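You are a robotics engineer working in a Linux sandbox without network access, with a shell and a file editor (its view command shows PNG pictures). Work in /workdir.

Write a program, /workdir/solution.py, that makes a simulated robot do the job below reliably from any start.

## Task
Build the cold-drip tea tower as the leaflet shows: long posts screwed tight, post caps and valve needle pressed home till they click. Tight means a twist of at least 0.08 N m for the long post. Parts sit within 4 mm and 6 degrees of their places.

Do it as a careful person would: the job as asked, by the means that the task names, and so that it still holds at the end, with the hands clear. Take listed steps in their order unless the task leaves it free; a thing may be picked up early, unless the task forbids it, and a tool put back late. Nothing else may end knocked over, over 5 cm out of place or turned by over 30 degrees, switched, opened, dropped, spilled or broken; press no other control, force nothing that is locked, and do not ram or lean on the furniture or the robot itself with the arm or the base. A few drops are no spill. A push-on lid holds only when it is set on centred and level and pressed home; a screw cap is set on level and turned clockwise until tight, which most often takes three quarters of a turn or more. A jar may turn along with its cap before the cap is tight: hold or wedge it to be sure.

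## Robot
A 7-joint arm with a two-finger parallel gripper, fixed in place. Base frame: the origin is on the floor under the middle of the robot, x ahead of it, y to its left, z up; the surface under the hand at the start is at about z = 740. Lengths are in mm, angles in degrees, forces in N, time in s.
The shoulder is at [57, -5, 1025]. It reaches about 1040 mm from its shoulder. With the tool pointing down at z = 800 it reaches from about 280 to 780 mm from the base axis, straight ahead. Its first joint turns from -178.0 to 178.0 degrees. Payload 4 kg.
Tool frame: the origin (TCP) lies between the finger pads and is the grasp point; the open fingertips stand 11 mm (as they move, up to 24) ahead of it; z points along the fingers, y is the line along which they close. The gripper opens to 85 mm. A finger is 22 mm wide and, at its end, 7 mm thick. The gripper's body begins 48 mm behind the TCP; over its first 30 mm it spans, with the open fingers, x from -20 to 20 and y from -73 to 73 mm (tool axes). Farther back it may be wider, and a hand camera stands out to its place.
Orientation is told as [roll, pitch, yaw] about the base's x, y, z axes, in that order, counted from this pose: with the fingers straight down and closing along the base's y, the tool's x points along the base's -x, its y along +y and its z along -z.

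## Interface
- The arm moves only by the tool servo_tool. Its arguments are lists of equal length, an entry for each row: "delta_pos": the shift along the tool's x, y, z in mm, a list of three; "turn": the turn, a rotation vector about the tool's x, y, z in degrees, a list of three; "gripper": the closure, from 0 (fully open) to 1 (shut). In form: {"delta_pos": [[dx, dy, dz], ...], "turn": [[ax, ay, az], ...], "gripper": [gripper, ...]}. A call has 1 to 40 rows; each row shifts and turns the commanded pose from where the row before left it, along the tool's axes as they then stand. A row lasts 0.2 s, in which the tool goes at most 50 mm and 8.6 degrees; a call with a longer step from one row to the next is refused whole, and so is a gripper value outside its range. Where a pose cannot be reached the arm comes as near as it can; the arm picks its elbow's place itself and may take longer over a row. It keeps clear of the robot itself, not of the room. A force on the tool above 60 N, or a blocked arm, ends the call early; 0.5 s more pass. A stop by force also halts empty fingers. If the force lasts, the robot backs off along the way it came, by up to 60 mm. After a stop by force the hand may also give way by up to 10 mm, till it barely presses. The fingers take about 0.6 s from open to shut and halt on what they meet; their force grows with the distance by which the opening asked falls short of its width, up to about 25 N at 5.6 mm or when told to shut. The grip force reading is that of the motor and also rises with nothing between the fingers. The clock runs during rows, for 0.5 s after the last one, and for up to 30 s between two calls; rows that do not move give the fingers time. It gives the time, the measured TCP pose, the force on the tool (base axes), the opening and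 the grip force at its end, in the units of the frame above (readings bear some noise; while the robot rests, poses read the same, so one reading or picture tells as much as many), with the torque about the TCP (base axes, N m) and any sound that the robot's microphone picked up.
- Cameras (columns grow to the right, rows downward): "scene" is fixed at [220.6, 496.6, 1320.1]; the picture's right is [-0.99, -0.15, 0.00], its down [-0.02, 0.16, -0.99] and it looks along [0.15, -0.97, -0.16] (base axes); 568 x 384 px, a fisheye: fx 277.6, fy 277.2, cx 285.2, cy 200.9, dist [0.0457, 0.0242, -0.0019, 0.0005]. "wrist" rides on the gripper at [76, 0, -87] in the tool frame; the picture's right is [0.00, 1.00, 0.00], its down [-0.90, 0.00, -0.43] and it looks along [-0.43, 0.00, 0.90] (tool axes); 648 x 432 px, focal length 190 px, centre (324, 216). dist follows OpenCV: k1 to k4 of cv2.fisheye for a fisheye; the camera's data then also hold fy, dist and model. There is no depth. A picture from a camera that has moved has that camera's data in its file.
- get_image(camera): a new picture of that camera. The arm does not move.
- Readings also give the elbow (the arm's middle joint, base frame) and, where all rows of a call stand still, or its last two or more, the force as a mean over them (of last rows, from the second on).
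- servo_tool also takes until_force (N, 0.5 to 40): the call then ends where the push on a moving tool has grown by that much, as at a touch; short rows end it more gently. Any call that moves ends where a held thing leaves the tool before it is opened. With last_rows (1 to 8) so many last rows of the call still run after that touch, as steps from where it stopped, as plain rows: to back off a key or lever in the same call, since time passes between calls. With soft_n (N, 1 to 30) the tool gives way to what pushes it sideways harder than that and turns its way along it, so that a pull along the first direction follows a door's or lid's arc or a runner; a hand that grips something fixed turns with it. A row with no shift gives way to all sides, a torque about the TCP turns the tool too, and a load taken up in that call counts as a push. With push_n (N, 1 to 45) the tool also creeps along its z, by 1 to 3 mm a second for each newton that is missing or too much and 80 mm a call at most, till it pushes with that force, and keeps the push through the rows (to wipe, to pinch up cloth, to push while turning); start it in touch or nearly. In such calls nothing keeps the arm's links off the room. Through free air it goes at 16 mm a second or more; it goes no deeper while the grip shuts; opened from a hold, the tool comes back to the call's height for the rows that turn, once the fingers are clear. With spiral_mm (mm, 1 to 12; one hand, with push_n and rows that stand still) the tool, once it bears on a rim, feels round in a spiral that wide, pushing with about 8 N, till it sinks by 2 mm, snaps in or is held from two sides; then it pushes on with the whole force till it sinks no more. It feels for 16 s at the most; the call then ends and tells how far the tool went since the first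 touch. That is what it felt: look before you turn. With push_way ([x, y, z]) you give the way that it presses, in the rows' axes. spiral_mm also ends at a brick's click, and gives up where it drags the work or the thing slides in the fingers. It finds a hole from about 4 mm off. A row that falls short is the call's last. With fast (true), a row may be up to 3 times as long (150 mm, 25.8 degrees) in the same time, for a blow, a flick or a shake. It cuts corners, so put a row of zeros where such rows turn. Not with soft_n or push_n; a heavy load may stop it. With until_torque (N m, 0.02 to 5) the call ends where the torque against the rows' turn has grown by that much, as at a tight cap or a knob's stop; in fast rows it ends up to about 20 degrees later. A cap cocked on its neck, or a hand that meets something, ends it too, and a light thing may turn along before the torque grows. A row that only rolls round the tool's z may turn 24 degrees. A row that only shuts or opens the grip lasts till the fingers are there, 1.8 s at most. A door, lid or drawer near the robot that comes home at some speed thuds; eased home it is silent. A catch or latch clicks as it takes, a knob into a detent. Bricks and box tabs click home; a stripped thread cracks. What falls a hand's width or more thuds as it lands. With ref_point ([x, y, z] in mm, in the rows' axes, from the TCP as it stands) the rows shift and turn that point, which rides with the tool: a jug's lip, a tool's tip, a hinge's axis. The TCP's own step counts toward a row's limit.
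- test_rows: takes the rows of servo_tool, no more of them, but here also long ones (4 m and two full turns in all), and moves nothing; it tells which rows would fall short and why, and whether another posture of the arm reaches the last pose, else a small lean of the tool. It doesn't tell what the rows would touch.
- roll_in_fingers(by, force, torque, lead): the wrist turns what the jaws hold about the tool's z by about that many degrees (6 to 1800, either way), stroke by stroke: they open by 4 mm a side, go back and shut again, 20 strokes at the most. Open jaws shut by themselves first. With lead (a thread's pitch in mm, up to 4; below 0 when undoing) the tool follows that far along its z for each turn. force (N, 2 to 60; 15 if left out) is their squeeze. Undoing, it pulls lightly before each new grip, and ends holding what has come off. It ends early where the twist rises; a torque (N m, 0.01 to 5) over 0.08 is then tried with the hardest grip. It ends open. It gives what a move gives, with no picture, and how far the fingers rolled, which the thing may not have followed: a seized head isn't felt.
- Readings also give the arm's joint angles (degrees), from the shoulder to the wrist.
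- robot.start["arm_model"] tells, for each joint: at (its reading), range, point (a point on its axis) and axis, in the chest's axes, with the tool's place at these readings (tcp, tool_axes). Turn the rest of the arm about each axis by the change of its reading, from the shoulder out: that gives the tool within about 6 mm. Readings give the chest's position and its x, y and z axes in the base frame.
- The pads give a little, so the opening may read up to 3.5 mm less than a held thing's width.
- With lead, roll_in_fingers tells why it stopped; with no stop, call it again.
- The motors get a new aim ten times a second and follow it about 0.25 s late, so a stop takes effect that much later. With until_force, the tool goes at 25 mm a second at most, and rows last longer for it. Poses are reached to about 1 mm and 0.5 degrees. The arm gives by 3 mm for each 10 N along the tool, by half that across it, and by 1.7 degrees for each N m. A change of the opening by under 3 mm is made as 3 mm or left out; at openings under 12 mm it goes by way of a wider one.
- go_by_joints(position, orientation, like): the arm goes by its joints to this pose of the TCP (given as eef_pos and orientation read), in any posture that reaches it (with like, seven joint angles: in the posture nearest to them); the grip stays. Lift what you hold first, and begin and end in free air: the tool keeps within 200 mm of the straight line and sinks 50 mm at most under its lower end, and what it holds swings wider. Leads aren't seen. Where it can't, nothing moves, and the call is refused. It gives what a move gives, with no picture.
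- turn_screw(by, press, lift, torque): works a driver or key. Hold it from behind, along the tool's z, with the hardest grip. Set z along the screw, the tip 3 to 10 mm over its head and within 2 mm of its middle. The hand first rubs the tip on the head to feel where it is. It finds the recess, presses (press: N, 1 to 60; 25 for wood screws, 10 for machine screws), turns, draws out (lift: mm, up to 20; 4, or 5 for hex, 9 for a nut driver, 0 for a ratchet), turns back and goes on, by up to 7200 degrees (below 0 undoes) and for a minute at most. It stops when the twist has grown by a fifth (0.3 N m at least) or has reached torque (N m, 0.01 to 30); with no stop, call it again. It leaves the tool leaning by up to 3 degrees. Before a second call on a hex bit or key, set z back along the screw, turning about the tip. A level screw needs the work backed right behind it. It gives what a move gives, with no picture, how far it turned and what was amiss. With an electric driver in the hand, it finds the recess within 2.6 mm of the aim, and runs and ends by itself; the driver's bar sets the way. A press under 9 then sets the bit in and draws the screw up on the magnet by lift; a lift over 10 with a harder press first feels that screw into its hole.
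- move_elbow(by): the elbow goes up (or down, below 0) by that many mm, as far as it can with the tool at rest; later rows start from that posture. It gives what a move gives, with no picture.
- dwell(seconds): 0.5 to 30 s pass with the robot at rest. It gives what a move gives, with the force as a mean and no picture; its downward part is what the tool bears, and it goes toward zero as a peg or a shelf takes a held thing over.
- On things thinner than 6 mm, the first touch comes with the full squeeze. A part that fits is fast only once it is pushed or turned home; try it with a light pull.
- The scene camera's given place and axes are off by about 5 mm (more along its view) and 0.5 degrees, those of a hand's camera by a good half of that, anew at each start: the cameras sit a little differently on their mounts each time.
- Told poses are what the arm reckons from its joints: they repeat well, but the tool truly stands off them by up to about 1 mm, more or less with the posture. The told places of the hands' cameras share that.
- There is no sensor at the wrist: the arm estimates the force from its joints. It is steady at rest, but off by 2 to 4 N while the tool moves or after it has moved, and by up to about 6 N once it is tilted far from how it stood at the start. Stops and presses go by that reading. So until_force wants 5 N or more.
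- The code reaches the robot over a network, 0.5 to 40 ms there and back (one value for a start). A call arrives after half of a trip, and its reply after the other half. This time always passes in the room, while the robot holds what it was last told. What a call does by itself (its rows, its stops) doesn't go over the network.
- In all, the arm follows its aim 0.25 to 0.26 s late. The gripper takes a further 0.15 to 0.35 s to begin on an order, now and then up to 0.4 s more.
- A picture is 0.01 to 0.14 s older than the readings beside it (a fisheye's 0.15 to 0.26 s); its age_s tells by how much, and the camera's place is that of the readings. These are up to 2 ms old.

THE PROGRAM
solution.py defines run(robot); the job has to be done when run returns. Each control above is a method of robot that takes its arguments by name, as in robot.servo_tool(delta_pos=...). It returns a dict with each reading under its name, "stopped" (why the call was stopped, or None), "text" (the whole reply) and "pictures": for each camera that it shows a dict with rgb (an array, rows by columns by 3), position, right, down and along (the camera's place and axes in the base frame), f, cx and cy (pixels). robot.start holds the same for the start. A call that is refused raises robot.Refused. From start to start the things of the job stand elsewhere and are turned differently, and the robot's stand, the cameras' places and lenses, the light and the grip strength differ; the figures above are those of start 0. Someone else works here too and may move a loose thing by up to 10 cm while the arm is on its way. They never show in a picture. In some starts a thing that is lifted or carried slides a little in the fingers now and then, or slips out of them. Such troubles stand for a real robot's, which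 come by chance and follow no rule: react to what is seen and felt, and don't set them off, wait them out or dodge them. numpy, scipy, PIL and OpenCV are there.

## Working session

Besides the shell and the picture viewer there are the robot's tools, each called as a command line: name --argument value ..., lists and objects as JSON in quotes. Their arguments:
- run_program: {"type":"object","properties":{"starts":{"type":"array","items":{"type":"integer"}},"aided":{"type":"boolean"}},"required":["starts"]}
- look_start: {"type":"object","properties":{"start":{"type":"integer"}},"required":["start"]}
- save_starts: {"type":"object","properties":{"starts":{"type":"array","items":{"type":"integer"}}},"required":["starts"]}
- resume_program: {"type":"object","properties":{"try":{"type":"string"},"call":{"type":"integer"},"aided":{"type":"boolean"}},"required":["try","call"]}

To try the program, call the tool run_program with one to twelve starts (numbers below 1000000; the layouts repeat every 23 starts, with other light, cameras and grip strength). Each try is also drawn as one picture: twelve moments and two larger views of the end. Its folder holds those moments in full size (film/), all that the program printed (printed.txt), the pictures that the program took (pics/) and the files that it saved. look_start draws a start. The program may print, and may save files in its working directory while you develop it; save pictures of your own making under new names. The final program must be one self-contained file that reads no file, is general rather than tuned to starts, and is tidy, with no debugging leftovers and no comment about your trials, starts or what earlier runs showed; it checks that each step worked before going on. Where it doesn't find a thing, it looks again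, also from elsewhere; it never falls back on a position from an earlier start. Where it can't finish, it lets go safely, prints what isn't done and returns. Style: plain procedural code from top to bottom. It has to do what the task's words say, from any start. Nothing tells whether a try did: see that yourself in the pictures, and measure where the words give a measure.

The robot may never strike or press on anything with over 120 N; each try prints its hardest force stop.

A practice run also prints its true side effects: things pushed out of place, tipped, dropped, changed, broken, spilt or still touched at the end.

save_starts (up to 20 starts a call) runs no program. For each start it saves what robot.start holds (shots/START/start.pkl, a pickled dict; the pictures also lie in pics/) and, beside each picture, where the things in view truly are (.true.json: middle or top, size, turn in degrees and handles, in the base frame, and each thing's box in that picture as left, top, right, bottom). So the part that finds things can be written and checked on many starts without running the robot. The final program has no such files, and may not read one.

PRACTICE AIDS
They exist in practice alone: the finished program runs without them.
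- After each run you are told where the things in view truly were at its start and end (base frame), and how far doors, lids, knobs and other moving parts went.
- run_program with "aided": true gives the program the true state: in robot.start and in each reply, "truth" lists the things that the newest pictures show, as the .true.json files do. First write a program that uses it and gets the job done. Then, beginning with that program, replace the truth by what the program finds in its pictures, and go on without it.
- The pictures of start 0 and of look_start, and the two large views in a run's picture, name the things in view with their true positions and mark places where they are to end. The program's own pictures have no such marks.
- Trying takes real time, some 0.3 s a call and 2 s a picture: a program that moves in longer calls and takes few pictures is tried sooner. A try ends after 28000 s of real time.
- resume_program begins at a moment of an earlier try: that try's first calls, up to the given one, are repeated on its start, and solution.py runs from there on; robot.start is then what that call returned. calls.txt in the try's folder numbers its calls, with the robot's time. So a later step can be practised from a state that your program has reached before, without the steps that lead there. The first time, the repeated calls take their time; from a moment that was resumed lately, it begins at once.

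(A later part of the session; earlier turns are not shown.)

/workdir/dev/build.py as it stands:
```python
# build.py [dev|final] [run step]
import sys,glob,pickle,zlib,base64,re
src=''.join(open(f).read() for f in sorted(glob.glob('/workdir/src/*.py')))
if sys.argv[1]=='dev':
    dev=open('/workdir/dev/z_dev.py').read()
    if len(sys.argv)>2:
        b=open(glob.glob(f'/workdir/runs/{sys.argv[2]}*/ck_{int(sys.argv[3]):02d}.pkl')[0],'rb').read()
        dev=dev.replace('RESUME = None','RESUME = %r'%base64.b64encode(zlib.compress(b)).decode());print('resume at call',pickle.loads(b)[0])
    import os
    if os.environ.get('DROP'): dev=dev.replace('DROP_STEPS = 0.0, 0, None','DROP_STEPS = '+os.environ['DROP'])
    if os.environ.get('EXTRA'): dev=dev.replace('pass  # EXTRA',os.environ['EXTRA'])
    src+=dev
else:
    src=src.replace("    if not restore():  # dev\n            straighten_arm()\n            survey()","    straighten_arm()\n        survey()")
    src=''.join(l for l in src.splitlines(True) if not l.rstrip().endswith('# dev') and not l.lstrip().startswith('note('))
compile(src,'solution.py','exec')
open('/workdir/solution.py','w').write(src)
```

```bash
cd /workdir; cat src/f_plan.py src/h_run.py
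```

```text
# ---------------------------------------------------------------- choosing a grip

# How high over its foot the fingertips take a part, and how wide it is there.
GRIPS = {'long post': (99.5, 16), 'short post': (36, 16), 'needle': (95, 8), 'cap': (3, 19), 'carafe': (64, 48),
         'leaf glass': (56.5, 59.4), 'water glass': (62, 59.4), 'funnel': (3, 54), 'spreader': (8.8, 57),
         'lid': (7.5, 60), 'filter': (59.5, 8), 'ice grid': (52, 15), 'ring': (2.5, 54)}
RING_WALL = 50.7
MOST_LEAN = 73.0
# The wrist's preferred turn changes with each setback in a step, so that a new attempt comes from another side.
LIKED_TURNS = (0, 0, 70, -70, 35, -35, 105, -105)


def hold_of(name, tilt, lowest=None, bite=np.inf):
    """The part's pose in the tool's frame when the fingers take it at a tilt to its axis.

    The fingertips come down to the lowest height over its foot and go past its axis by no more than the bite.
    """
    slant = min(abs(tilt), 180 - abs(tilt))
    sine, cosine = np.sin(np.radians(slant)), np.cos(np.radians(slant))
    past = min(min(0.25 * slant, 7) * cosine + 5 * (slant >= 70), bite - 11 * cosine)
    tips = [np.sign(tilt) * past, 0, (GRIPS[name][0] if lowest is None else lowest) + 11 * sine]
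    return np.linalg.inv(pose_of(tips, DOWN @ turn_by([0, tilt, 0])) @ pose_of(-finger_reach(GRIPS[name][1]) * UP))


@cache
def holds_of(name, fallen):
    """The ways to hold a part, each with its tilt and with a cost that tells how poor a grip it is.

    A ring is taken by its wall between two holes. A fallen part may be taken anywhere along its width.
    """
    if name == 'ring':
        return [(hold_of(name, tilt) @ standing(0, 0, 0, side) @ standing(0, RING_WALL, 0, aside), 0, 0.5 * abs(tilt) + 0.1 * abs(aside))
                for tilt in (0, 12, -12) for aside in (0, 30, -30) for side in (0, 180)]
    if not fallen:
        return [(hold_of(name, side * tilt), tilt, 0) for tilt in (0, 10, 20, 32, 45, 56) for side in (1, -1)[:1 + (tilt > 0)]]
    width, reach = GRIPS[name][1], finger_reach(GRIPS[name][1])
    band = np.concatenate([np.arange(piece.z0, piece.z1, 0.5) for piece in SHAPES[name] if abs(piece.r0 + piece.r1 - width) < 0.8])
    holds = []
    for tilt in (0, 15, 30, 45, 56, 66, 78, 90, 104, 114, 124, 135, 150, 165, 180):
        top = height_of(name) - 2 - 22 * np.sin(np.radians(tilt))
        for lowest in (GRIPS[name][0], *np.arange(top, band[0] - 10, -max(6, len(band) / 10))):
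            for bite, side in itertools.product({np.inf, width / 2 - 1.5 if width < 20 else np.inf}, (1, -1)):
                hold = hold_of(name, side * tilt, lowest, bite)
                x, _, z = carried(hold, np.outer(band, UP)).T
                touched = band[(abs(x) < 11) & (z < reach) & (z > reach - 38)]
                if len(touched) >= 9 and (tilt <= 90 or lowest != GRIPS[name][0]):
                    lever = abs(touched.mean() - shape_points(name)[:, 2].mean())
                    holds.append((hold, tilt, max(0, 10 - len(touched) / 2) + 0.08 * lever))
    return holds


def rough_holds(pose):
    """A cap is about as high as wide, so it can be shifted in any grip round its middle."""
    middle = middle_of('cap', pose)
    tools = [pose_of(middle, facing(middle, turn, tilt)) @ pose_of([aside, 0, 7 - 0.15 * abs(tilt) - finger_reach(19)])
             for turn in range(-135, 136, 15) for tilt, aside in ((0, 0), (0, 4), (0, -4), (15, 0), (-15, 0), (30, 0), (-30, 0))]
    holds = [np.linalg.inv(tool) @ pose for tool in tools]
    return [(hold, 180 - lean_of(hold), 6) for hold in holds]


def best_stance(name, pose, hold, opening, rise, things, ample=20.0, margin=0.5):
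    """The turn about the part's axis at which the hand has most room and reach, all the way up by the rise.

    Gives a merit, which is about 20 with ample room and minus infinity where no turn will do, and the turn.
    """
    spins = np.arange(0, 360, 120 if name == 'ring' else 5)
    tools = np.array([pose @ standing(0, 0, 0, spin) @ np.linalg.inv(hold) for spin in spins])
    turns = arm_for(tools).joints[:, 6]
    leans = np.array([180 - lean_of(tool) for tool in tools])
    merit = np.where((abs(turns) <= 150 - 0.2 * leans) & (leans < MOST_LEAN) & (abs(tools[:, 2, 1]) < 0.3), 20.0, -np.inf)
    points, closed = hand_points(opening), hand_points(GRIPS[name][1])
    itself = SimpleNamespace(name=name, pose=pose)
    bearers = [thing for thing in things if distance_to(thing, carried(pose, shape_points(name))).min() < 1.5]
    others = [thing for thing in things if not any(thing is bearer for bearer in bearers)]
    for lift in np.linspace(0, rise, 5):
        left = np.flatnonzero(merit > -np.inf)
        if not len(left):
            return -np.inf, 0
        lifted = pose_of([0, 0, lift]) @ tools[left]
        spare, free = arm_for(lifted).spare, room(lifted, points, others, ample)
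        close = bearers + [itself] if lift > 0 or margin > 0 else bearers
        fits = (spare > 0) & (free > margin + 2) & (room(lifted, points, close, 1.0) > margin)
        if lift == 0:
            fits &= room(lifted, closed, bearers, 1.0) > margin
        merit[left] = np.where(fits, np.minimum(merit[left], np.minimum(20 * free / ample, 11 + 0.4 * spare)), -np.inf)
    merit -= 0.025 * abs(turns - LIKED_TURNS[state.setbacks]) + 60 * abs(tools[:, 2, 1])
    return merit.max(), spins[merit.argmax()]


def top_of(name, pose):
    return carried(pose, shape_points(name))[:, 2].max()


def rise_over(name, pose, hold):
    """How far the hand must go up from its grip for the fingertips to stand well over the part and its neighbours."""
    tips = carried(pose, np.linalg.inv(hold)[:3, 3])[2] - 26
    return max(top_of(name, pose) + 15, safe_height()) - tips


def plan_take(name, pose, hold, things):
    best = SimpleNamespace(merit=-np.inf)
    for play, cost, enough in ((18, 0, 99), (9, 4, 12), (4.5, 9, -99)):
        if best.merit < enough:
            opening, rise = min(85, GRIPS[name][1] + play), rise_over(name, pose, hold)
            merit, spin = best_stance(name, pose, hold, opening, rise, things)
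            if merit - cost > best.merit:
                best = SimpleNamespace(merit=merit - cost, hold=hold, spin=spin, opening=opening, rise=rise)
    return best


def plan_leave(name, pose, hold, over, things, margin=0.5):
    return best_stance(name, pose, hold, GRIPS[name][1] + 8, max(over, rise_over(name, pose, hold)), things, 8.0, margin)


def plan_carry(name, pose, seat, over, things, takes=None):
    """The best grip that suits both the part's place and its seat, or None; takes keeps what is known of the place."""
    best, takes = SimpleNamespace(merit=-np.inf), {} if takes is None else takes
    holds = holds_of(name, lean_of(pose) > 15) + (rough_holds(pose) if name == 'cap' and abs(lean_of(seat) - lean_of(pose)) < 12 < lean_of(pose) else [])
    leans = [max(abs(tilt - lean_of(pose)), abs(tilt - lean_of(seat))) for _, tilt, _ in holds]
    for cost, k in sorted((0.45 * lean + holds[k][2], k) for k, lean in enumerate(leans) if lean < MOST_LEAN):
        if best.merit > 16 - cost:
            break
        if k not in takes:
            takes[k] = plan_take(name, pose, holds[k][0], things)
        if takes[k].merit - cost > best.merit:
            free = min(takes[k].merit, plan_leave(name, seat, holds[k][0], over, things)[0])
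            if free - cost > best.merit:
                best = SimpleNamespace(**{**vars(takes[k]), 'room': free, 'merit': free - cost})
    return best if best.merit > -np.inf else None


# ---------------------------------------------------------------- the job

def step_of(name, bearer, height, depth, over=0, left=0, place=None):
    """A step of the leaflet. The part's foot ends at the height over the table and passes its seat's rim
    at the depth over that; over is how high it comes in, and left what remains to be screwed or pressed."""
    return SimpleNamespace(name=name, bearer=bearer, height=height, depth=depth, over=over or depth + 16, left=left, place=place,
                           hidden=name in ('ring', 'spreader', 'lid', *SPOUTED))


STEPS = ([step_of('long post', 'base', 24, 11, left=3, place=k) for k in range(3)]
         + [step_of('carafe', 'base', 24, 5), step_of('funnel', 'carafe', 95, 7), step_of('ring', 'long post', 158, 28),
            step_of('leaf glass', 'ring', 118.3, 45, over=75), step_of('filter', 'leaf glass', 133, 57),
            step_of('spreader', 'leaf glass', 183.3, 7, over=38)]
         + [step_of('short post', 'long post', 173, 13, place=k) for k in range(3)]
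         + [step_of('ring', 'short post', 239, 25)]
         + [step_of('cap', 'short post', 254, 10, left=5, place=k) for k in range(3)]
         + [step_of('water glass', 'ring', 216, 29, over=66), step_of('needle', 'water glass', 219, 11, over=103, left=5),
            step_of('ice grid', 'water glass', 258, 79), step_of('lid', 'water glass', 303, 22, over=45)])


def lift_off(part, way):
    note('  way', AX(part.pose), 'merit', way.merit, 'open', way.opening, 'tilt', lean_of(DOWN4 @ way.hold), 'terms', arm_terms(grip_on(part, way)))
    take_hold(part, way)
    move_by([0, 0, 12], 6.0)
    move_by([0, 0, way.rise - 12])
    if part.name in RACKED:
        measure_in_hand(look())


def free_spots(part, tilt):
    """Poses for the part at a tilt on open stretches of the table within easy reach, the best first."""
    near, far, right, _ = state.area
    places = plane(np.arange(near + 40, far, 20.0), np.arange(right + 90, 480, 20.0), TABLE + 10).reshape(-1, 3)
    own = [*middle_of(part.name, part.pose)[:2], TABLE + 10]
    places = np.r_[places, [own]]
    radius = np.linalg.norm((places - SHOULDER)[:, :2], axis=1)
    handy = (radius > 300) & (radius < 690) & (np.linalg.norm((places - state.base.pose[:3, 3])[:, :2], axis=1) > 170)
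    places, radius, spots = places[handy], radius[handy], []
    for turn in range(0, 360, 30) if tilt else [0]:
        headings = np.radians(bearing(places.T) + turn)
        along = np.linspace(-0.5, 0.5, 5)[:, None, None] * height_of(part.name) * np.sin(np.radians(tilt))
        axes = places + along * np.c_[np.cos(headings), np.sin(headings), 0 * headings]
        gaps = [distance_to(thing, axes + z * UP) for thing in obstacles_but(part, state.fixtures[0]) for z in (0, 130)]
        gap = np.min(gaps + [axes[..., 0] - near], (0, 1)) - radius_of(part.name)
        merit = np.where(gap > 14, np.minimum(gap, 90) - 0.08 * abs(radius - 480) - 0.1 * abs(turn - 180), -np.inf)
        merit += 100 * (places == own).all(1) * (tilt == 0)
        for _ in range(5 if tilt else 14):
            k = merit.argmax()
            if merit[k] > -np.inf:
                spots.append((merit[k], resting(part.name, *places[k, :2], tilt, np.degrees(headings[k]) if tilt else yaw_of(part.pose))))
                merit[np.linalg.norm(places - places[k], axis=1) < 55] = -np.inf
    return [spot for _, spot in sorted(spots, key=lambda pair: -pair[0])]


def halts_of(part):
    """The tilts at which a part may be put down on its way. A disc that is left steeply on its edge tips upright."""
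    if part.name in DISCS:
        return 0, 72
    if part.name in RACKED + SPOUTED and lean_of(part.pose) > 45:
        return [tilt for tilt in RESTS[part.name] if 0 < tilt < 110]
    return [tilt for tilt in RESTS[part.name] if tilt < 110]


def leads_on(name, spot, step, later):
    """Tells whether a part that is left at the spot can go on to its seat, or at least be stood up."""
    upright = resting(name, *middle_of(name, spot)[:2], 0, 0)
    onward = plan_carry(name, upright if name in DISCS else spot, planned_seat(step), step.over, later)
    if not onward and lean_of(spot) > 45 and name in ('filter', 'ice grid', 'carafe', 'cap'):
        onward = plan_carry(name, spot, upright, 20, later)
    return bool(onward and onward.room > 8)


def put_aside(part, tilts, suits=lambda spot: True):
    """Moves a part to an open spot that suits, at the first of the tilts that can be reached. Tells whether it did."""
    takes, options = {}, []
    for tilt in tilts:
        for spot in free_spots(part, tilt):
            way = abs(spot - part.pose).max() > 5 and plan_carry(part.name, part.pose, spot, 20, obstacles_but(part), takes)
            if way and suits(spot):
                options.append((way, spot))
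                if way.merit > 6 or len(options) > 4:
                    break
        if options:
            way, spot = max(options, key=lambda option: option[0].merit)
            note('ASIDE', part.name, AX(part.pose), AX(spot), lean_of(spot), 'room', way.room)
            lift_off(part, way)
            set_down(spot)
            return True
    return False


def put_ready(part, step, later):
    """Moves a part to where it can go on to its seat when the later things stand. Tells whether it did."""
    return put_aside(part, halts_of(part), lambda spot: leads_on(part.name, spot, step, later))


def bring_into_open(part):
    return put_aside(part, [min(RESTS[part.name], key=lambda tilt: abs(tilt - lean_of(part.pose)))])


def make_room_round(part):
    """Moves away the nearest loose neighbour of a part. Tells whether it did."""
    points = carried(part.pose, shape_points(part.name))
    loose = [thing for thing in state.things if not thing.built and thing is not part and distance_to(thing, points).min() < 70]
    return any(bring_into_open(thing) for thing in sorted(loose, key=lambda thing: distance_to(thing, points).min()))


def push_free(part):
    """Pushes a lying rod along its axis till the fingers can get round it. Tells whether it did."""
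    if part.name not in RACKED or lean_of(part.pose) < 80:
        return False
    things, rod = obstacles_but(part), carried(part.pose, shape_points(part.name))
    for way, sense in itertools.product(range(40, 200, 30), (0, 180)):
        axes = turn_by([0, 0, heading_of(part.pose) + sense])
        shifts, goal = np.outer(np.linspace(0, way, 10), axes[:, 0]), shifted(part.pose, way * axes[:, 0])
        on_table = state.area[0] + 30 < (rod + shifts[-1])[:, 0].min()
        if not on_table or min(distance_to(thing, rod + shifts[:, None]).min() for thing in things) < -4:
            continue
        if not plan_carry(part.name, goal, goal, 20, things):
            continue
        for tilt, aside, turn in itertools.product((0, 20, -20, 35, -35), (0, 4, -4, 7, -7, 10, -10), (90, -90)):
            x, y, _ = middle_of(part.name, part.pose) + axes @ [-height_of(part.name) / 2 - 20, aside, 0]
            tips = pose_of([x, y, TABLE + 3 + 0.2 * abs(tilt)], axes @ turn_by([0, 0, turn]) @ DOWN @ turn_by([0, tilt, 0]))
            start = tips @ pose_of(-finger_reach(0) * UP)
            tools = np.array([shifted(start, shift + z * UP) for shift in shifts for z in (0, 50, 110)])
            arm = arm_for(tools)
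            if arm.spare.min() > 0 and abs(arm.joints[:, 6]).max() < 150 and room(tools, hand_points(0), things).min() > 1.5:
                note('PUSH', AX(part.pose), way, sense, tilt, aside, turn)
                travel(shifted(start, 110 * UP), 0)
                if not feel_to(start, 9, 4.0):
                    feel_to(shifted(start, shifts[-1]), 9, 3.0)
                move_by(-4 * axes[:, 0] + 110 * UP, 10.0)
                forget(part)
                return True
    return False


def clear_the_way():
    """Moves aside the loose parts that could not be taken to their seats when their turn comes."""
    ahead = STEPS[state.done:]
    for k, step in enumerate(ahead):
        if step.place in (None, 2) and step.name not in RACKED:
            for part in [thing for thing in state.things if thing.name == step.name and not thing.built]:
                later = [thing for thing in obstacles_but(part) if thing.name not in KIT or thing.built or thing.name in [s.name for s in ahead[k:]]]
                later += [SimpleNamespace(name=s.name, pose=planned_seat(s)) for s in ahead[:k]]
                way = plan_carry(part.name, part.pose, planned_seat(step), step.over, later)
                if (not way or way.room < 5) and put_ready(part, step, later) and missing():
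                    return


def on_tower(part):
    return np.linalg.norm((middle_of(part.name, part.pose) - state.base.pose[:3, 3])[:2]) < 115


def fetch(step):
    """Picks up the handiest part for the step, or the one that has fallen on the tower.

    A part that lies awkwardly is first put down in a better way.
    """
    parts, options = [part for part in state.things if part.name == step.name and not part.built], []
    parts = list(filter(on_tower, parts)) or parts
    for part in sorted(parts, key=lambda part: lean_of(part.pose)):
        way = plan_carry(part.name, part.pose, seat_of(step), step.over, obstacles_but(part))
        if way:
            options.append((part, way))
            if way.merit > 12:
                break
    if options:
        part, way = max(options, key=lambda option: option[1].merit)
        if step.hidden:
            sight_seat(step, part, way.hold)
        lift_off(part, way)
    elif not any(put_ready(part, step, obstacles_but(part)) or bring_into_open(part) or push_free(part) or make_room_round(part)
                 for part in parts):
        for part in parts:
            forget(part)
        raise Trouble(f'the {step.name} is out of reach')


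def put_back():
    """Sets the held part down where it was taken, or else on a free spot."""
    part = state.held
    measure_in_hand(look(), True)
    spots = [spot for tilt in halts_of(part) for spot in free_spots(part, tilt)]
    for above, spot in itertools.product((0, 10), [part.pose] * (not on_tower(part)) + spots):
        if plan_leave(part.name, shifted(spot, above * UP), state.in_hand, 30, obstacles_but(), margin=-1.5)[0] > -np.inf:
            return set_down(spot)
    raise Trouble(f'there is no place to put the {part.name} down')


def screw_in(part, step):
    """Screws the post tight; for that it has to be held by its shaft and from straight above."""
    if state.held and (lean_of(state.tool) < 178 or state.opening < 12):
        draw_back(release())
    part.pose = shifted(seat_of(step), [0, 0, step.left])
    if not state.held:
        way = plan_take(part.name, part.pose, hold_of(part.name, 0), obstacles_but(part))
        if way.merit == -np.inf:
            raise Trouble('the hand has no room to turn the post')
        take_hold(part, way)
    screw_tight()


def press_home(part):
    """Presses the cap or needle till it is heard to click, if need be with the fingertips."""
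    if state.held:
        press(16, 32)
        draw_back(release())
    for force in (36, 40):
        if not state.fast:
            press_with_fingertips(part, force)


def in_seat(step):
    """The step's part, if it has come to stand in its seat already; one that is fast cannot be anywhere else."""
    seat = seat_of(step)
    if state.fast and step.name in missing():
        state.things.append(SimpleNamespace(name=step.name, pose=seat, built=False))
    for part in [part for part in state.things if part.name == step.name and not part.built and on_tower(part)]:
        x, y, z = (part.pose - seat)[:3, 3]
        if state.fast or np.hypot(x, y) < 2.5 and -2.5 < z < 2.5 + step.left and lean_of(part.pose) < 2:
            return part
    return None


def get_part(step):
    """Takes the step's part in hand, unless it is in its seat already: a pull at a fast one would lift the tower."""
    if state.held and state.fast:
        draw_back(release())
    elif state.held:
        put_back()
    for _ in range(4):
        if missing() and not state.fast:
            find_again(step.name, seat_of(step))
        if in_seat(step):
            return in_seat(step)
        clear_the_way()
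        if not missing():
            fetch(step)
        if state.held:
            return state.held
    raise Trouble(f'the {step.name} cannot be taken')


def do_step(step):
    part = get_part(step)
    if state.held:
        set_in(step)
    if step.name == 'long post' and not state.fast:
        screw_in(part, step)
    elif step.left:
        press_home(part)
    elif state.held:
        if step.name not in SNUG:
            centre_in_seat(step)
        draw_back(release())
    if step.left and not state.fast:
        forget(part)
        raise Trouble(f'the {step.name} does not get fast')
    check_seated(part, step)


def build(robot):
    """Does the steps in their order; after a setback the step is begun anew."""
    while state.done < len(STEPS):
        if not state.setbacks: checkpoint(); note('STEP', state.done, STEPS[state.done].name)  # dev
        try:
            do_step(STEPS[state.done])
            begin_step(state.done + 1)
        except (Trouble, robot.Refused) as trouble:
            print('Trouble:', trouble)
            if state.setbacks == len(LIKED_TURNS) - 1 or str(trouble).startswith('not found'):
                raise
            state.setbacks += 1


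def stand_clear(robot):
    """Sets down whatever is still held, if need be right below, and lifts the hand clear of the work."""
    def lower_and_release():
        feel_to(shifted(state.tool, [0, 0, TABLE - state.tool[2, 3]]), 6, 5.0)
        draw_back(release())

    def lift_hand():
        terms = arm_terms(state.tool)
        move(tools_from(raised(terms, max(terms[2] + 30, 1000)))[0])

    for action in (lower_and_release, lift_hand) if state.fast else (put_back, lower_and_release, lift_hand):
        try:
            if state.held or action is lift_hand:
                action()
        except (Trouble, robot.Refused) as trouble:
            print('Trouble:', trouble)


def run(robot):
    begin(robot)
    try:
        if not restore():  # dev
            straighten_arm()
            survey()
        build(robot)
    except Exception as trouble:
        note(__import__('traceback').format_exc())
        print('Stopped:', trouble)
        print('Not done:', ', '.join(step.name for step in STEPS[state.done:]))
    stand_clear(robot)
```

```bash
cd /workdir; cat src/g_work.py; cat dev/z_dev.py
```

```text
# ---------------------------------------------------------------- taking a part

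def grip_on(part, way):
    return part.pose @ standing(0, 0, 0, way.spin) @ np.linalg.inv(way.hold)


def take_hold(part, way):
    """Comes down over the part, looking twice, and shuts the fingers on it."""
    def give_up(reason):
        set_opening(way.opening)
        move(shifted(grip_on(part, way), [0, 0, way.rise]), 10.0)
        forget(part)
        raise Trouble(reason)

    travel(shifted(grip_on(part, way), [0, 0, way.rise]), way.opening)
    view = look()
    before = part.pose  # dev
    pose = spotted(view, part, 4)
    gone = [thing for thing in gone_from(view, part.pose[:3, 3]) if thing is not part] + [part] * (pose is None)
    if gone:
        note('gone', [thing.name for thing in gone])
        for thing in gone:
            forget(thing)
        raise Trouble(f'the {gone[0].name} is not where it was')
    part.pose = pose
    note('  hover', (pose - before)[:3, 3])
    move(shifted(grip_on(part, way), [0, 0, way.rise - 8]))
    if not follow_far(line_to(grip_on(part, way), 5.0), until_force=9):
        if (state.tool - grip_on(part, way))[2, 3] > 2.5:
            give_up('the fingers met something')
        move_by([0, 0, 0.8])
        part.pose = pose = shifted(pose, [0, 0, (state.tool - grip_on(part, way))[2, 3]])
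    on_side = 10 < lean_of(pose) < 170
    spread = [1.5, 1.5, 0, 0, 0, 1.5 if on_side or part.name == 'ring' else 0]
    pose, share = fit([look()], part.name, pose, spread, pose_of(state.tool[:3, 3]) if on_side else None, covers_of(part))
    note('  close', (pose - part.pose)[:3, 3], share, 'off', step_between(state.tool, grip_on(part, way), state.tool))
    if not shows(share, 0.22):
        give_up(f'the {part.name} is not where it was')
    part.pose = pose
    if abs(state.tool - grip_on(part, way))[:3, 3].max() > 0.7:
        move_by((grip_on(part, way) - state.tool)[:3, 3])
    tips = carried(state.tool, [[x, 0, finger_reach(0)] for x in (-11, 11)])[:, 2].min()
    if GRIPS[part.name][1] < 10 and tips < TABLE + 4.5:  # a thin rod holds only if the fingertips reach down to the table
        feel_to(shifted(state.tool, [0, 0, TABLE - 1.5 - tips]), 5, 0.5)
        note('  felt', tips - TABLE, state.reply['eef_pos'], state.reply['wrist_force'], bool(state.reply['stopped']))
    set_opening(0)
    note('  width', state.opening)
    if not -4 < state.opening - GRIPS[part.name][1] < (6 if part.name == 'cap' else 2):
        give_up('the fingers missed the ' + part.name)
    found = np.linalg.inv(state.tool) @ part.pose @ standing(0, 0, 0, way.spin)
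    pads = pose_of([0, 0, finger_reach(state.opening)])
    step = step_between(way.hold, found, pads) * [1, 0, 1, 0, 1, 0]  # the pads centre the part and set it straight
    state.held, state.in_hand = part, nudged(way.hold, step, pads)
    note('  in hand', step)


def measure_in_hand(view, jammed=False):
    """Finds how the held part sits between the pads; it may have slid down or swung there, or been pushed up in a jam."""
    name, expected = state.held.name, held_pose()
    downward = turn_by([0, np.degrees(np.arctan2(-state.tool[2, 0], -state.tool[2, 2])), 0])
    pads = state.tool @ pose_of([0, 0, finger_reach(state.opening) - 4], downward)
    ring = name == 'ring'

    def doubt(steps):
        aside, slide = np.linalg.norm(steps[..., :2], axis=-1), steps[..., 2]
        swing = np.minimum(abs(steps[..., 4]) * (0.008 if jammed or lean_of(state.held.pose) > 15 else 0.03), 0.12 + 0.004 * abs(slide))
        return 0.012 * aside + 0.001 * abs(slide) + 0.03 * np.maximum(-slide - 1, 0) * (not jammed) + swing

    starts = []
    for slide in np.arange(-6 if jammed else 0, min(31, height_of(name) - GRIPS[name][0] * (lean_of(state.held.pose) < 15)), 6):
        steps = grid_steps({0: span(2, 1), 2: span(3, 0.5) + slide, 4: span(15, 0.75)})
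        middle = pose_of(slide * pads[:3, 2])
        moves = moves_in(pads, steps)
        scores = outline_scores([view], name, middle @ expected, moves @ np.linalg.inv(middle)) - doubt(steps)
        starts.append((scores.max(), moves[scores.argmax()] @ expected))
    fits = [fit([view], name, expected, [0.4, 0.3 + ring, 0.4, 0.3 if ring else 0.15, 0.3, 0.7 if ring else 0], pads, windows=(2, 1.5, 1, 1))]
    fits += [fit([view], name, expected, [0.8, 0.4 + ring, 10, 0.7 if ring else 0.2, 2, 4 if ring else 0], pads, windows=(1.5, 1, 1), first=start)
             for _, start in sorted(starts, key=lambda pair: -pair[0])[:4]]
    merits = [share - doubt(step_between(expected, pose, pads)) - 0.05 * (k > 0) for k, (pose, share) in enumerate(fits)]
    pose, share = fits[int(np.argmax(merits))]
    k = 1 + int(np.argmax(merits[1:]))  # dev
    note('  held', step_between(expected, fits[0][0], pads), fits[0][1], 'free', step_between(expected, fits[k][0], pads), fits[k][1])
    if np.argmax(merits): note('    SLID')  # dev
    state.in_hand = np.linalg.inv(state.tool) @ pose
    return share


# ---------------------------------------------------------------- setting a part in its seat

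# The aims that are tried in turn, as shifts along and across the fingers and as turns; they spread after setbacks.
ASIDES = [(0, 0, 0), (0, 0, 0), (1.2, 0, 0), (-1.2, 0, 0), (0, 1, 0), (0, -1, 0), (0, 0, 1), (0, 0, -1)]


def tower():
    return [thing for thing in state.things if thing.built]


def shift_tower(step, frame):
    for part in tower():
        part.pose = nudged(part.pose, step, frame)


def measure_tower(view, parts, height, spread=1.5, windows=(3, 2, 1.5, 1, 1)):
    """Corrects the tower's place and turn, as they appear at the height, by some of its parts. Tells whether they showed."""
    frame = pose_of([*state.base.pose[:2, 3], height])
    step, share = fit_together([view], [(part.name, part.pose) for part in parts], np.array([spread, spread, 0.8, 0.2, 0.2, 0.5]),
                               frame, covers_near(frame[:3, 3]), windows)
    note('  tower', step, share)
    if shows(share, 0.4):
        shift_tower(step * [1, 1, 0, 0, 0, 1], frame)
    return shows(share, 0.4)


def find_tower():
    """Looks for the base anew; what is built on it has gone along with it, and the posts tell its turn."""
    base = state.base
    for pictures in (lambda: look_round(base.pose[:3, 3]), sweep):
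        views = pictures()
        for found in find_parts(views, {'base': 1}, area_round(base.pose[:3, 3], 260), least=0.3):
            note('tower found', P6(found.pose), P6(base.pose))
            shift_tower(np.r_[(found.pose - base.pose)[:2, 3], 0, 0, 0, 0], np.eye(4))
            marks = [('base marks', base.pose)] + [(part.name, part.pose) for part in tower() if part.name in POSTS]
            frame = pose_of(base.pose[:3, 3])
            shift_tower(max(grid_steps({5: span(60, 1.5)}), key=lambda step: sum(
                outline_scores(views, name, nudged(pose, step, frame), np.eye(4)[None])[0] for name, pose in marks)), frame)
            note('tower turned', P6(base.pose))
            return
    raise Trouble('the base is not in sight')


def planned_seat(step):
    x, y = (0, 0) if step.place is None else POST_PLACES[step.place]
    base = state.base.pose
    return standing(*carried(base, [x, y, step.height]), yaw_of(base))


def bearer_of(step):
    return min((part for part in tower() if part.name == step.bearer), key=lambda part: np.linalg.norm((part.pose - planned_seat(step))[:3, 3]))


def seat_of(step):
    """Where the step's part is to end; a glass that bears it has some play."""
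    seat, bearer = planned_seat(step), bearer_of(step)
    if bearer.name in GLASSES:
        seat[:2, 3] = bearer.pose[:2, 3]
    return seat


def measure_glass(view, glass):
    """Finds where a built glass stands within its play; it keeps near its known place unless another fits clearly better."""
    covers, on_axis = covers_of(glass), standing(*state.base.pose[:2, 3], glass.pose[2, 3])
    other, _ = search([view], glass.name, on_axis, {0: span(2.5, 0.5), 1: span(2.5, 0.5)}, covers=covers)
    near, far = (fit([view], glass.name, start, [0.4, 0.4, 0, 0, 0, 0], covers=covers, windows=(1.5, 1, 1)) for start in (glass.pose, other))
    pose, share = far if far[1] > near[1] + 0.05 else near
    note('  bearer', (near[0] - glass.pose)[:2, 3], near[1], (far[0] - glass.pose)[:2, 3], far[1], 'FAR' * (pose is far[0]))
    if share > 0.35:
        glass.pose = pose


def measure_seat(view, step):
    """Measures the tower by the parts near the seat, then a ring's posts or a bearing glass alone. Tells whether it showed."""
    rim = seat_of(step)[:3, 3] + step.depth * UP
    parts = sorted(tower(), key=lambda part: distance_to(part, rim[None])[0])
    if not measure_tower(view, parts[:6] + [part for part in parts[6:] if part.name in ('base', 'ring')], rim[2]):
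        return False
    bearer = bearer_of(step)
    if step.name == 'ring':
        measure_tower(view, [part for part in parts if part.name == step.bearer], rim[2], 0.6, (1.5, 1, 1))
    elif bearer.name in GLASSES:
        measure_glass(view, bearer)
    return True


def sight_seat(step, part, hold):
    """Measures a seat that the held part will hide: with the empty hand, from the very pose in which it will come back."""
    for _ in range(3):
        _, spin = plan_leave(step.name, seat_of(step), hold, step.over, obstacles_but(part))
        travel(seat_of(step) @ standing(0, 0, step.over, spin) @ np.linalg.inv(hold))
        if measure_seat(look(), step):
            return
        find_tower()
    raise Trouble('the tower cannot be measured')


def tool_for(seat, above=0.0):
    return shifted(seat, [0, 0, above]) @ np.linalg.inv(state.in_hand)


def turn_at(seat, over, short):
    """The held part's turn about its axis that leaves the hand most room at the seat, or else a little short of it."""
    for above in np.arange(0, short + 0.1, 2.5):
        merit, spin = plan_leave(state.held.name, shifted(seat, above * UP), state.in_hand, over, obstacles_but(), margin=-1.5)
        if merit > -np.inf:
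            return standing(0, 0, 0, spin)
    raise Trouble(f'the hand has no room to set the {state.held.name} down')


def lower(seat, depth):
    """Lowers the held part under a force guard, slowly where it passes the rim at the depth over its seat.

    The aim is corrected on the way, by ever less, since each reading has its scatter. Tells how far short it stopped.
    """
    for above, step, gain in ((depth + 11, 4, 1), (depth + 7, 4, 0.5), (depth + 3, 4, 0.33), (depth - 4, 1, 0), (5, 2.5, 0), (-32, 1, 0)):
        foot = pose_of(held_pose()[:3, 3])
        way = step_between(held_pose(), shifted(seat, above * UP), foot) * [gain, gain, 1, gain, gain, gain]
        if way[2] < -1 and feel_to(nudged(state.tool, way, foot), 6, step):
            break
        if gain == 0.33: note('    at', above, step_between(tool_for(seat, above), state.tool, pose_of(held_pose()[:3, 3])))  # dev
    short = held_pose()[2, 3] - seat[2, 3]
    note('    short', short, (held_pose() - seat)[:2, 3], state.reply['wrist_force'], state.reply['torque'])
    if short < -4:  # the part sits higher in the fingers than it seemed
        state.in_hand = np.linalg.inv(state.tool) @ shifted(held_pose(), -short * UP)
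    return short


def line_up(step, turn, jammed):
    """Looks and moves till the held part hangs upright over its seat. Gives its turn about its axis."""
    for _ in range(5):
        view, before = look(), state.in_hand
        if not shows(measure_in_hand(view, jammed), 0.2):
            raise Trouble(f'the {step.name} does not sit well in the fingers')
        found = step.hidden or measure_seat(view, step)
        if not found:
            find_tower()
        if not found or abs(step_between(before, state.in_hand, before)).max() > 2:
            turn = turn_at(seat_of(step), step.over, step.left)
        goal = tool_for(seat_of(step) @ turn, step.over)
        off = abs(step_between(state.tool, goal, state.tool))
        if off[3:].max() > 20 or off[:3].max() > 25:
            travel(goal)
        elif off[3:].max() > 0.55 or off[:3].max() > 4:
            move(goal)
        if found and off[3:].max() < 1.5 and off[:3].max() < 4:
            return turn
    raise Trouble(f'the {step.name} cannot be lined up')


def set_in(step):
    """Brings the held part over its seat and lowers it in; where it meets the rim, it looks again and aims anew."""
    turn = turn_at(seat_of(step), step.over, step.left)
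    travel(tool_for(seat_of(step) @ turn, step.over))
    for attempt, (x, y, yaw) in enumerate(ASIDES[:8 if step.name == 'ring' else 6]):
        turn = line_up(step, turn, attempt > 0)
        aside = turn_by([0, 0, yaw_of(state.tool) + 45 * state.setbacks]) @ [x, y, 0] * (1 + state.setbacks % 3 / 2)
        aim = shifted(seat_of(step) @ turn @ standing(0, 0, 0, yaw), aside)
        hanging = state.reply['wrist_force'][2]
        if -4 < lower(aim, step.depth) < (7 if step.left else 2) or state.fast:
            return
        move_by([0, 0, 4], 2.0)
        if state.reply['wrist_force'][2] < hanging - 7.5:  # it sticks, so it is in; a harder pull would lift the tower
            return move_by([0, 0, -4], 2.0)
        move_by([0, 0, seat_of(step)[2, 3] + step.over - held_pose()[2, 3]], 10.0)
    raise Trouble(f'the {step.name} does not go into its seat')


def centre_in_seat(step):
    """Draws the held part to the tower's axis, since its play and that of the glass under it would add up."""
    off = (planned_seat(step) - held_pose())[:3, 3] * [1, 1, 0]
    if np.linalg.norm(off) > 1:
        move_by(off, 0.5)
        note('  centred', off, (planned_seat(step) - held_pose())[:2, 3], state.reply['wrist_force'])


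def draw_back(part):
    rise = rise_over(part.name, part.pose, np.linalg.inv(state.tool) @ part.pose)
    move_by([0, 0, 10], 5.0)
    move_by([0, 0, rise - 10])


def set_down(spot):
    """Puts the held part on the table or into the hole that it came from."""
    depth = 3 + (RACK_TOP - RACK_FLOOR) * (state.held.name in RACKED and lean_of(spot) < 15)
    spot = spot @ turn_at(spot, depth + 16, 10)
    travel(tool_for(spot, depth + 16))
    measure_in_hand(look(), True)
    for x, y, _ in ASIDES[1:6] if depth > 3 else ASIDES[:1]:
        move(tool_for(spot, depth + 16), 5.0)
        short = lower(shifted(spot, [x, y, 0]), depth)
        if short < 12:
            break
    part = release()
    draw_back(part)
    part.pose = shifted(spot, (part.pose - spot)[:3, 3] * [1, 1, 0])
    if abs(short) > 3.5 or part.name == 'cap' or min(abs(lean_of(spot) - tilt) for tilt in (0, *RESTS[part.name])) > 1:
        forget(part)


def screw_tight():
    """Turns the held post till the twist tells that it is tight, and lets go of it."""
    part, state.held = state.held, None
    for _ in range(4):
        reply = take(state.robot.roll_in_fingers(by=1500, force=30, torque=0.15, lead=1.0))
        note('  roll', reply['eef_pos'], reply['stopped'], reply['text'].split('\n')[-4:])
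        state.closure = 1 - state.opening / 85
        state.fast |= 'torque asked' in (reply['stopped'] or '')
        if state.fast:
            break
    draw_back(part)


def press(way, force):
    """Pushes down by the way or up to the force, then takes the load off again."""
    feel_to(shifted(state.tool, [0, 0, -way]), force, 0.7)
    note('  pressed', state.reply['eef_pos'], state.reply['wrist_force'], state.fast)
    for _ in range(3):
        if state.reply['wrist_force'][2] > 7:
            move_by([0, 0, 0.2 * state.reply['wrist_force'][2]], 3.0)
    note('  eased', state.reply['eef_pos'], state.reply['wrist_force'], state.fast)


def press_with_fingertips(part, force):
    top = carried(part.pose, [0, 0, height_of(part.name)])
    set_opening(0)
    goal = pose_of(top + (finger_reach(0) + 12) * UP, facing(top, arm_terms(state.tool)[3]))
    travel(goal)
    if feel_to(shifted(state.tool, [0, 0, -22])):
        press(20, force)
    move_by([0, 0, 25], 8.0)


def check_seated(part, step):
    """Looks whether the part sits in its seat, in doubt from all sides; if so, it counts as built."""
    left = part.pose = standing(*part.pose[:2, 3], seat_of(step)[2, 3], yaw_of(part.pose))
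    spread = [0.8, 0.8, 0, 0, 0, float(part.name == 'ring')]
    for least in (0.45, 0.35):
        views = [look()] if least > 0.4 else look_round(middle_of(part.name, left))
        for view in views:
            measure_seat(view, step)
        starts = left, shifted(left, (seat_of(step) - left)[:3, 3])
        pose, share = max((fit(views, part.name, start, spread, covers=covers_of(part), windows=(2, 1.5, 1, 1)) for start in starts), key=lambda pair: pair[1])
        note('  seated', (pose - left)[:2, 3], share, 'off seat', (pose - seat_of(step))[:2, 3])
        if shows(share, least) and np.linalg.norm((pose - seat_of(step))[:2, 3]) < 3.8:
            part.pose, part.built = seat_of(step) if part.name in SNUG else pose, True
            return
    forget(part)
    raise Trouble(f'the {part.name} does not sit in its seat')


import pickle, base64, zlib, time
np.set_printoptions(precision=2, suppress=True, linewidth=200)
DOWN4 = pose_of(rotation=DOWN)
CALLS = [0]
RESUME = None
def P6(p): return np.r_[p[:3,3],turn_of(p[:3,:3])]
def AX(p): return np.r_[p[:3,3],np.degrees(p[:2,2])]
def note(*a):
    with open('log.txt', 'a') as f: _print('[%d]' % CALLS[0], *[round(float(x), 2) if isinstance(x, (float, np.floating)) else x for x in a], file=f)
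_print = print
def print(*a):
    note('PRINT', *a); _print(*a)
def heard(reply):
    if reply is getattr(state, 'last_heard', None): return
    state.last_heard = reply
    for l in reply.get('text', '').split('\n'):
        if 'sound' in l or 'heard' in l or 'click' in l or 'thud' in l: note('    SOUND', l[:200])
    if reply.get('stopped') and 'as much as was asked' not in reply['stopped']: note('    STOP', reply['stopped'][:200])
class Counting:
    def __init__(s, r): s.r = r; s.start = r.start; s.Refused = r.Refused
    def __getattr__(s, n):
        f = getattr(s.r, n)
        def g(**k):
            CALLS[0] += 1
            forced = n == 'servo_tool' and sabotage(k)
            q = f(**k)
            if forced: q = dict(q, stopped='FORCED: the held thing left the tool')
            if n != 'get_image':
                with open('moves.txt', 'a') as m: _print(CALLS[0], n, len(k.get('turn', ())), q['time_s'], q['eef_pos'], q['orientation'], 'J', q['joint angles'], 'E', q['elbow'], 'F', q['wrist_force'], q['gripper_width'], q['stopped'],
                                                         [l for l in q['text'].split('\n') if 'short' in l or 'reach' in l], file=m)
            if 'truth' in q: TRUTH.append((CALLS[0], q['truth']))
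            return q
        return g
TRUTH = []
DROP_RATE, DROP_SALT, DROP_STEPS = 0.0, 0, None
SAB = dict(step=-1, wait=None, count=0)
LOW = dict(step=-1)
def sabotage_low(k):
    import sys
    f = sys._getframe(); names = []
    while f: names.append(f.f_code.co_name); f = f.f_back
    if not state.held or 'set_in' not in names or 'lower' not in names: return False
    if LOW['step'] != state.done:
        rng = np.random.default_rng([int(state.base.pose[0, 3] // 7), state.done, DROP_SALT])
        LOW.update(step=state.done, count=0, rng=rng, wait=rng.integers(3, 6) if rng.random() < -DROP_RATE and (DROP_STEPS is None or state.done in DROP_STEPS) else None)
    LOW['count'] += 1
    if LOW['wait'] is None or LOW['count'] < LOW['wait']: return False
    LOW['wait'] = None
    row = LOW['rng'].integers(0, max(1, len(k['gripper']) // 2))
    for key in ('delta_pos', 'turn'): k[key] = k[key][:row] + [[0, 0, 0]] * 4
    k['gripper'] = [1.0 if i < row else max(0, 1 - (GRIPS[state.held.name][1] + 5) / 85) for i in range(len(k['turn']))]
    k.pop('until_force', None)
    return True
def sabotage(k):
    if DROP_RATE < 0: return sabotage_low(k)
    if not state.held or state.closure < 1 or 'until_force' in k: SAB['count'] = 0; return False
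    if SAB['step'] != state.done:
        rng = np.random.default_rng([int(state.base.pose[0, 3] // 7), state.done, DROP_SALT])
        armed = rng.random() < DROP_RATE and (DROP_STEPS is None or state.done in DROP_STEPS)
        SAB.update(step=state.done, wait=(2 if rng.random() < .92 else 3) if armed else None, rng=rng)
    SAB['count'] += 1
    n = len(k['gripper'])
    if SAB['wait'] is None or SAB['count'] < SAB['wait'] or n < 4: return False
    row = min(n - 2, SAB['rng'].integers(2, 6)) if SAB['wait'] == 2 else SAB['rng'].integers(1, max(2, n - 4))
    SAB['wait'] = None
    for key in ('delta_pos', 'turn'): k[key] = k[key][:row + 2] + [[0, 0, 0]] * 2
    k['gripper'] = [1.0 if i < row - 1 else max(0, 1 - (GRIPS[state.held.name][1] + 6) / 85) for i in range(len(k['turn']))]
    return True
RECORDS = []
def record(guess, views):
    RECORDS.append(dict(name=guess.name, at=pose_of(middle_of(guess.name, guess.pose)), guess=guess, views=[(v.told, v.told_f, v.centre, v.opening) for v in views], call=CALLS[0],
                        things=pickle.loads(pickle.dumps(state.things)), fixtures=list(state.fixtures), truth=[]))
    pickle.dump((RECORDS, state.mount, state.table_hue, state.area), open('drops.pkl', 'wb'))
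    note('  guess', guess.name, middle_of(guess.name, guess.pose).round(), round(lean_of(guess.pose)), guess.likeness)
def checkpoint():
    d = {k: v for k, v in vars(state).items() if k not in ('robot', 'reply', 'options', 'last_heard', 'tool', 'opening', 'first_views')}
    pickle.dump((CALLS[0], d), open('ck_%02d.pkl' % state.done, 'wb'))
def restore():
    if RESUME is None: return False
    CALLS[0], d = pickle.loads(zlib.decompress(base64.b64decode(RESUME)))
    vars(state).update(d)
    pass  # EXTRA
    return True
_run = run
def run(robot):
    t = time.process_time()
    try: _run(Counting(robot))
    finally:
        if TRUTH: pickle.dump(TRUTH, open('truth.pkl', 'wb'))
        print('END done', state.done, 'cpu %.0f' % (time.process_time() - t), 'time', state.reply['time_s'], 'MB', __import__('resource').getrusage(0).ru_maxrss // 1024)
```

```bash
cd /workdir; cp -r src src_bak_065; python dev/build.py final; python dev/lint.py solution.py; cp solution.py /tmp/final_before.py; for f in src/*.py; do awk -v f=$f 'length>120 && !/^ *note\(/ && !/# dev$/ {print f":"NR":"length}' $f; done | wc -l;  for f in src/*.py; do awk -v f=$f 'length>124 && !/^ *note\(/ && !/# dev$/ {print f":"NR":"length}' $f; done | wc -l; which black autopep8 yapf
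```

```text
2225 lines; longest [149, 149, 151, 153, 159] over 130: 32
['def bring_into_open(part):', '    return any(bring_into_open(thing) for thing in sorted(loose, key=lambda thing: distance_to(thing, points).min()))', '    elif not any(put_ready(part, step, obstacles_but(part)) or bring_into_open(part) or push_free(part) or make_room_round(part)']
90
59which: no black in (/usr/local/sbin:/usr/local/bin:/usr/sbin:/usr/bin:/sbin:/bin)
which: no autopep8 in (/usr/local/sbin:/usr/local/bin:/usr/sbin:/usr/bin:/sbin:/bin)
which: no yapf in (/usr/local/sbin:/usr/local/bin:/usr/sbin:/usr/bin:/sbin:/bin)
```

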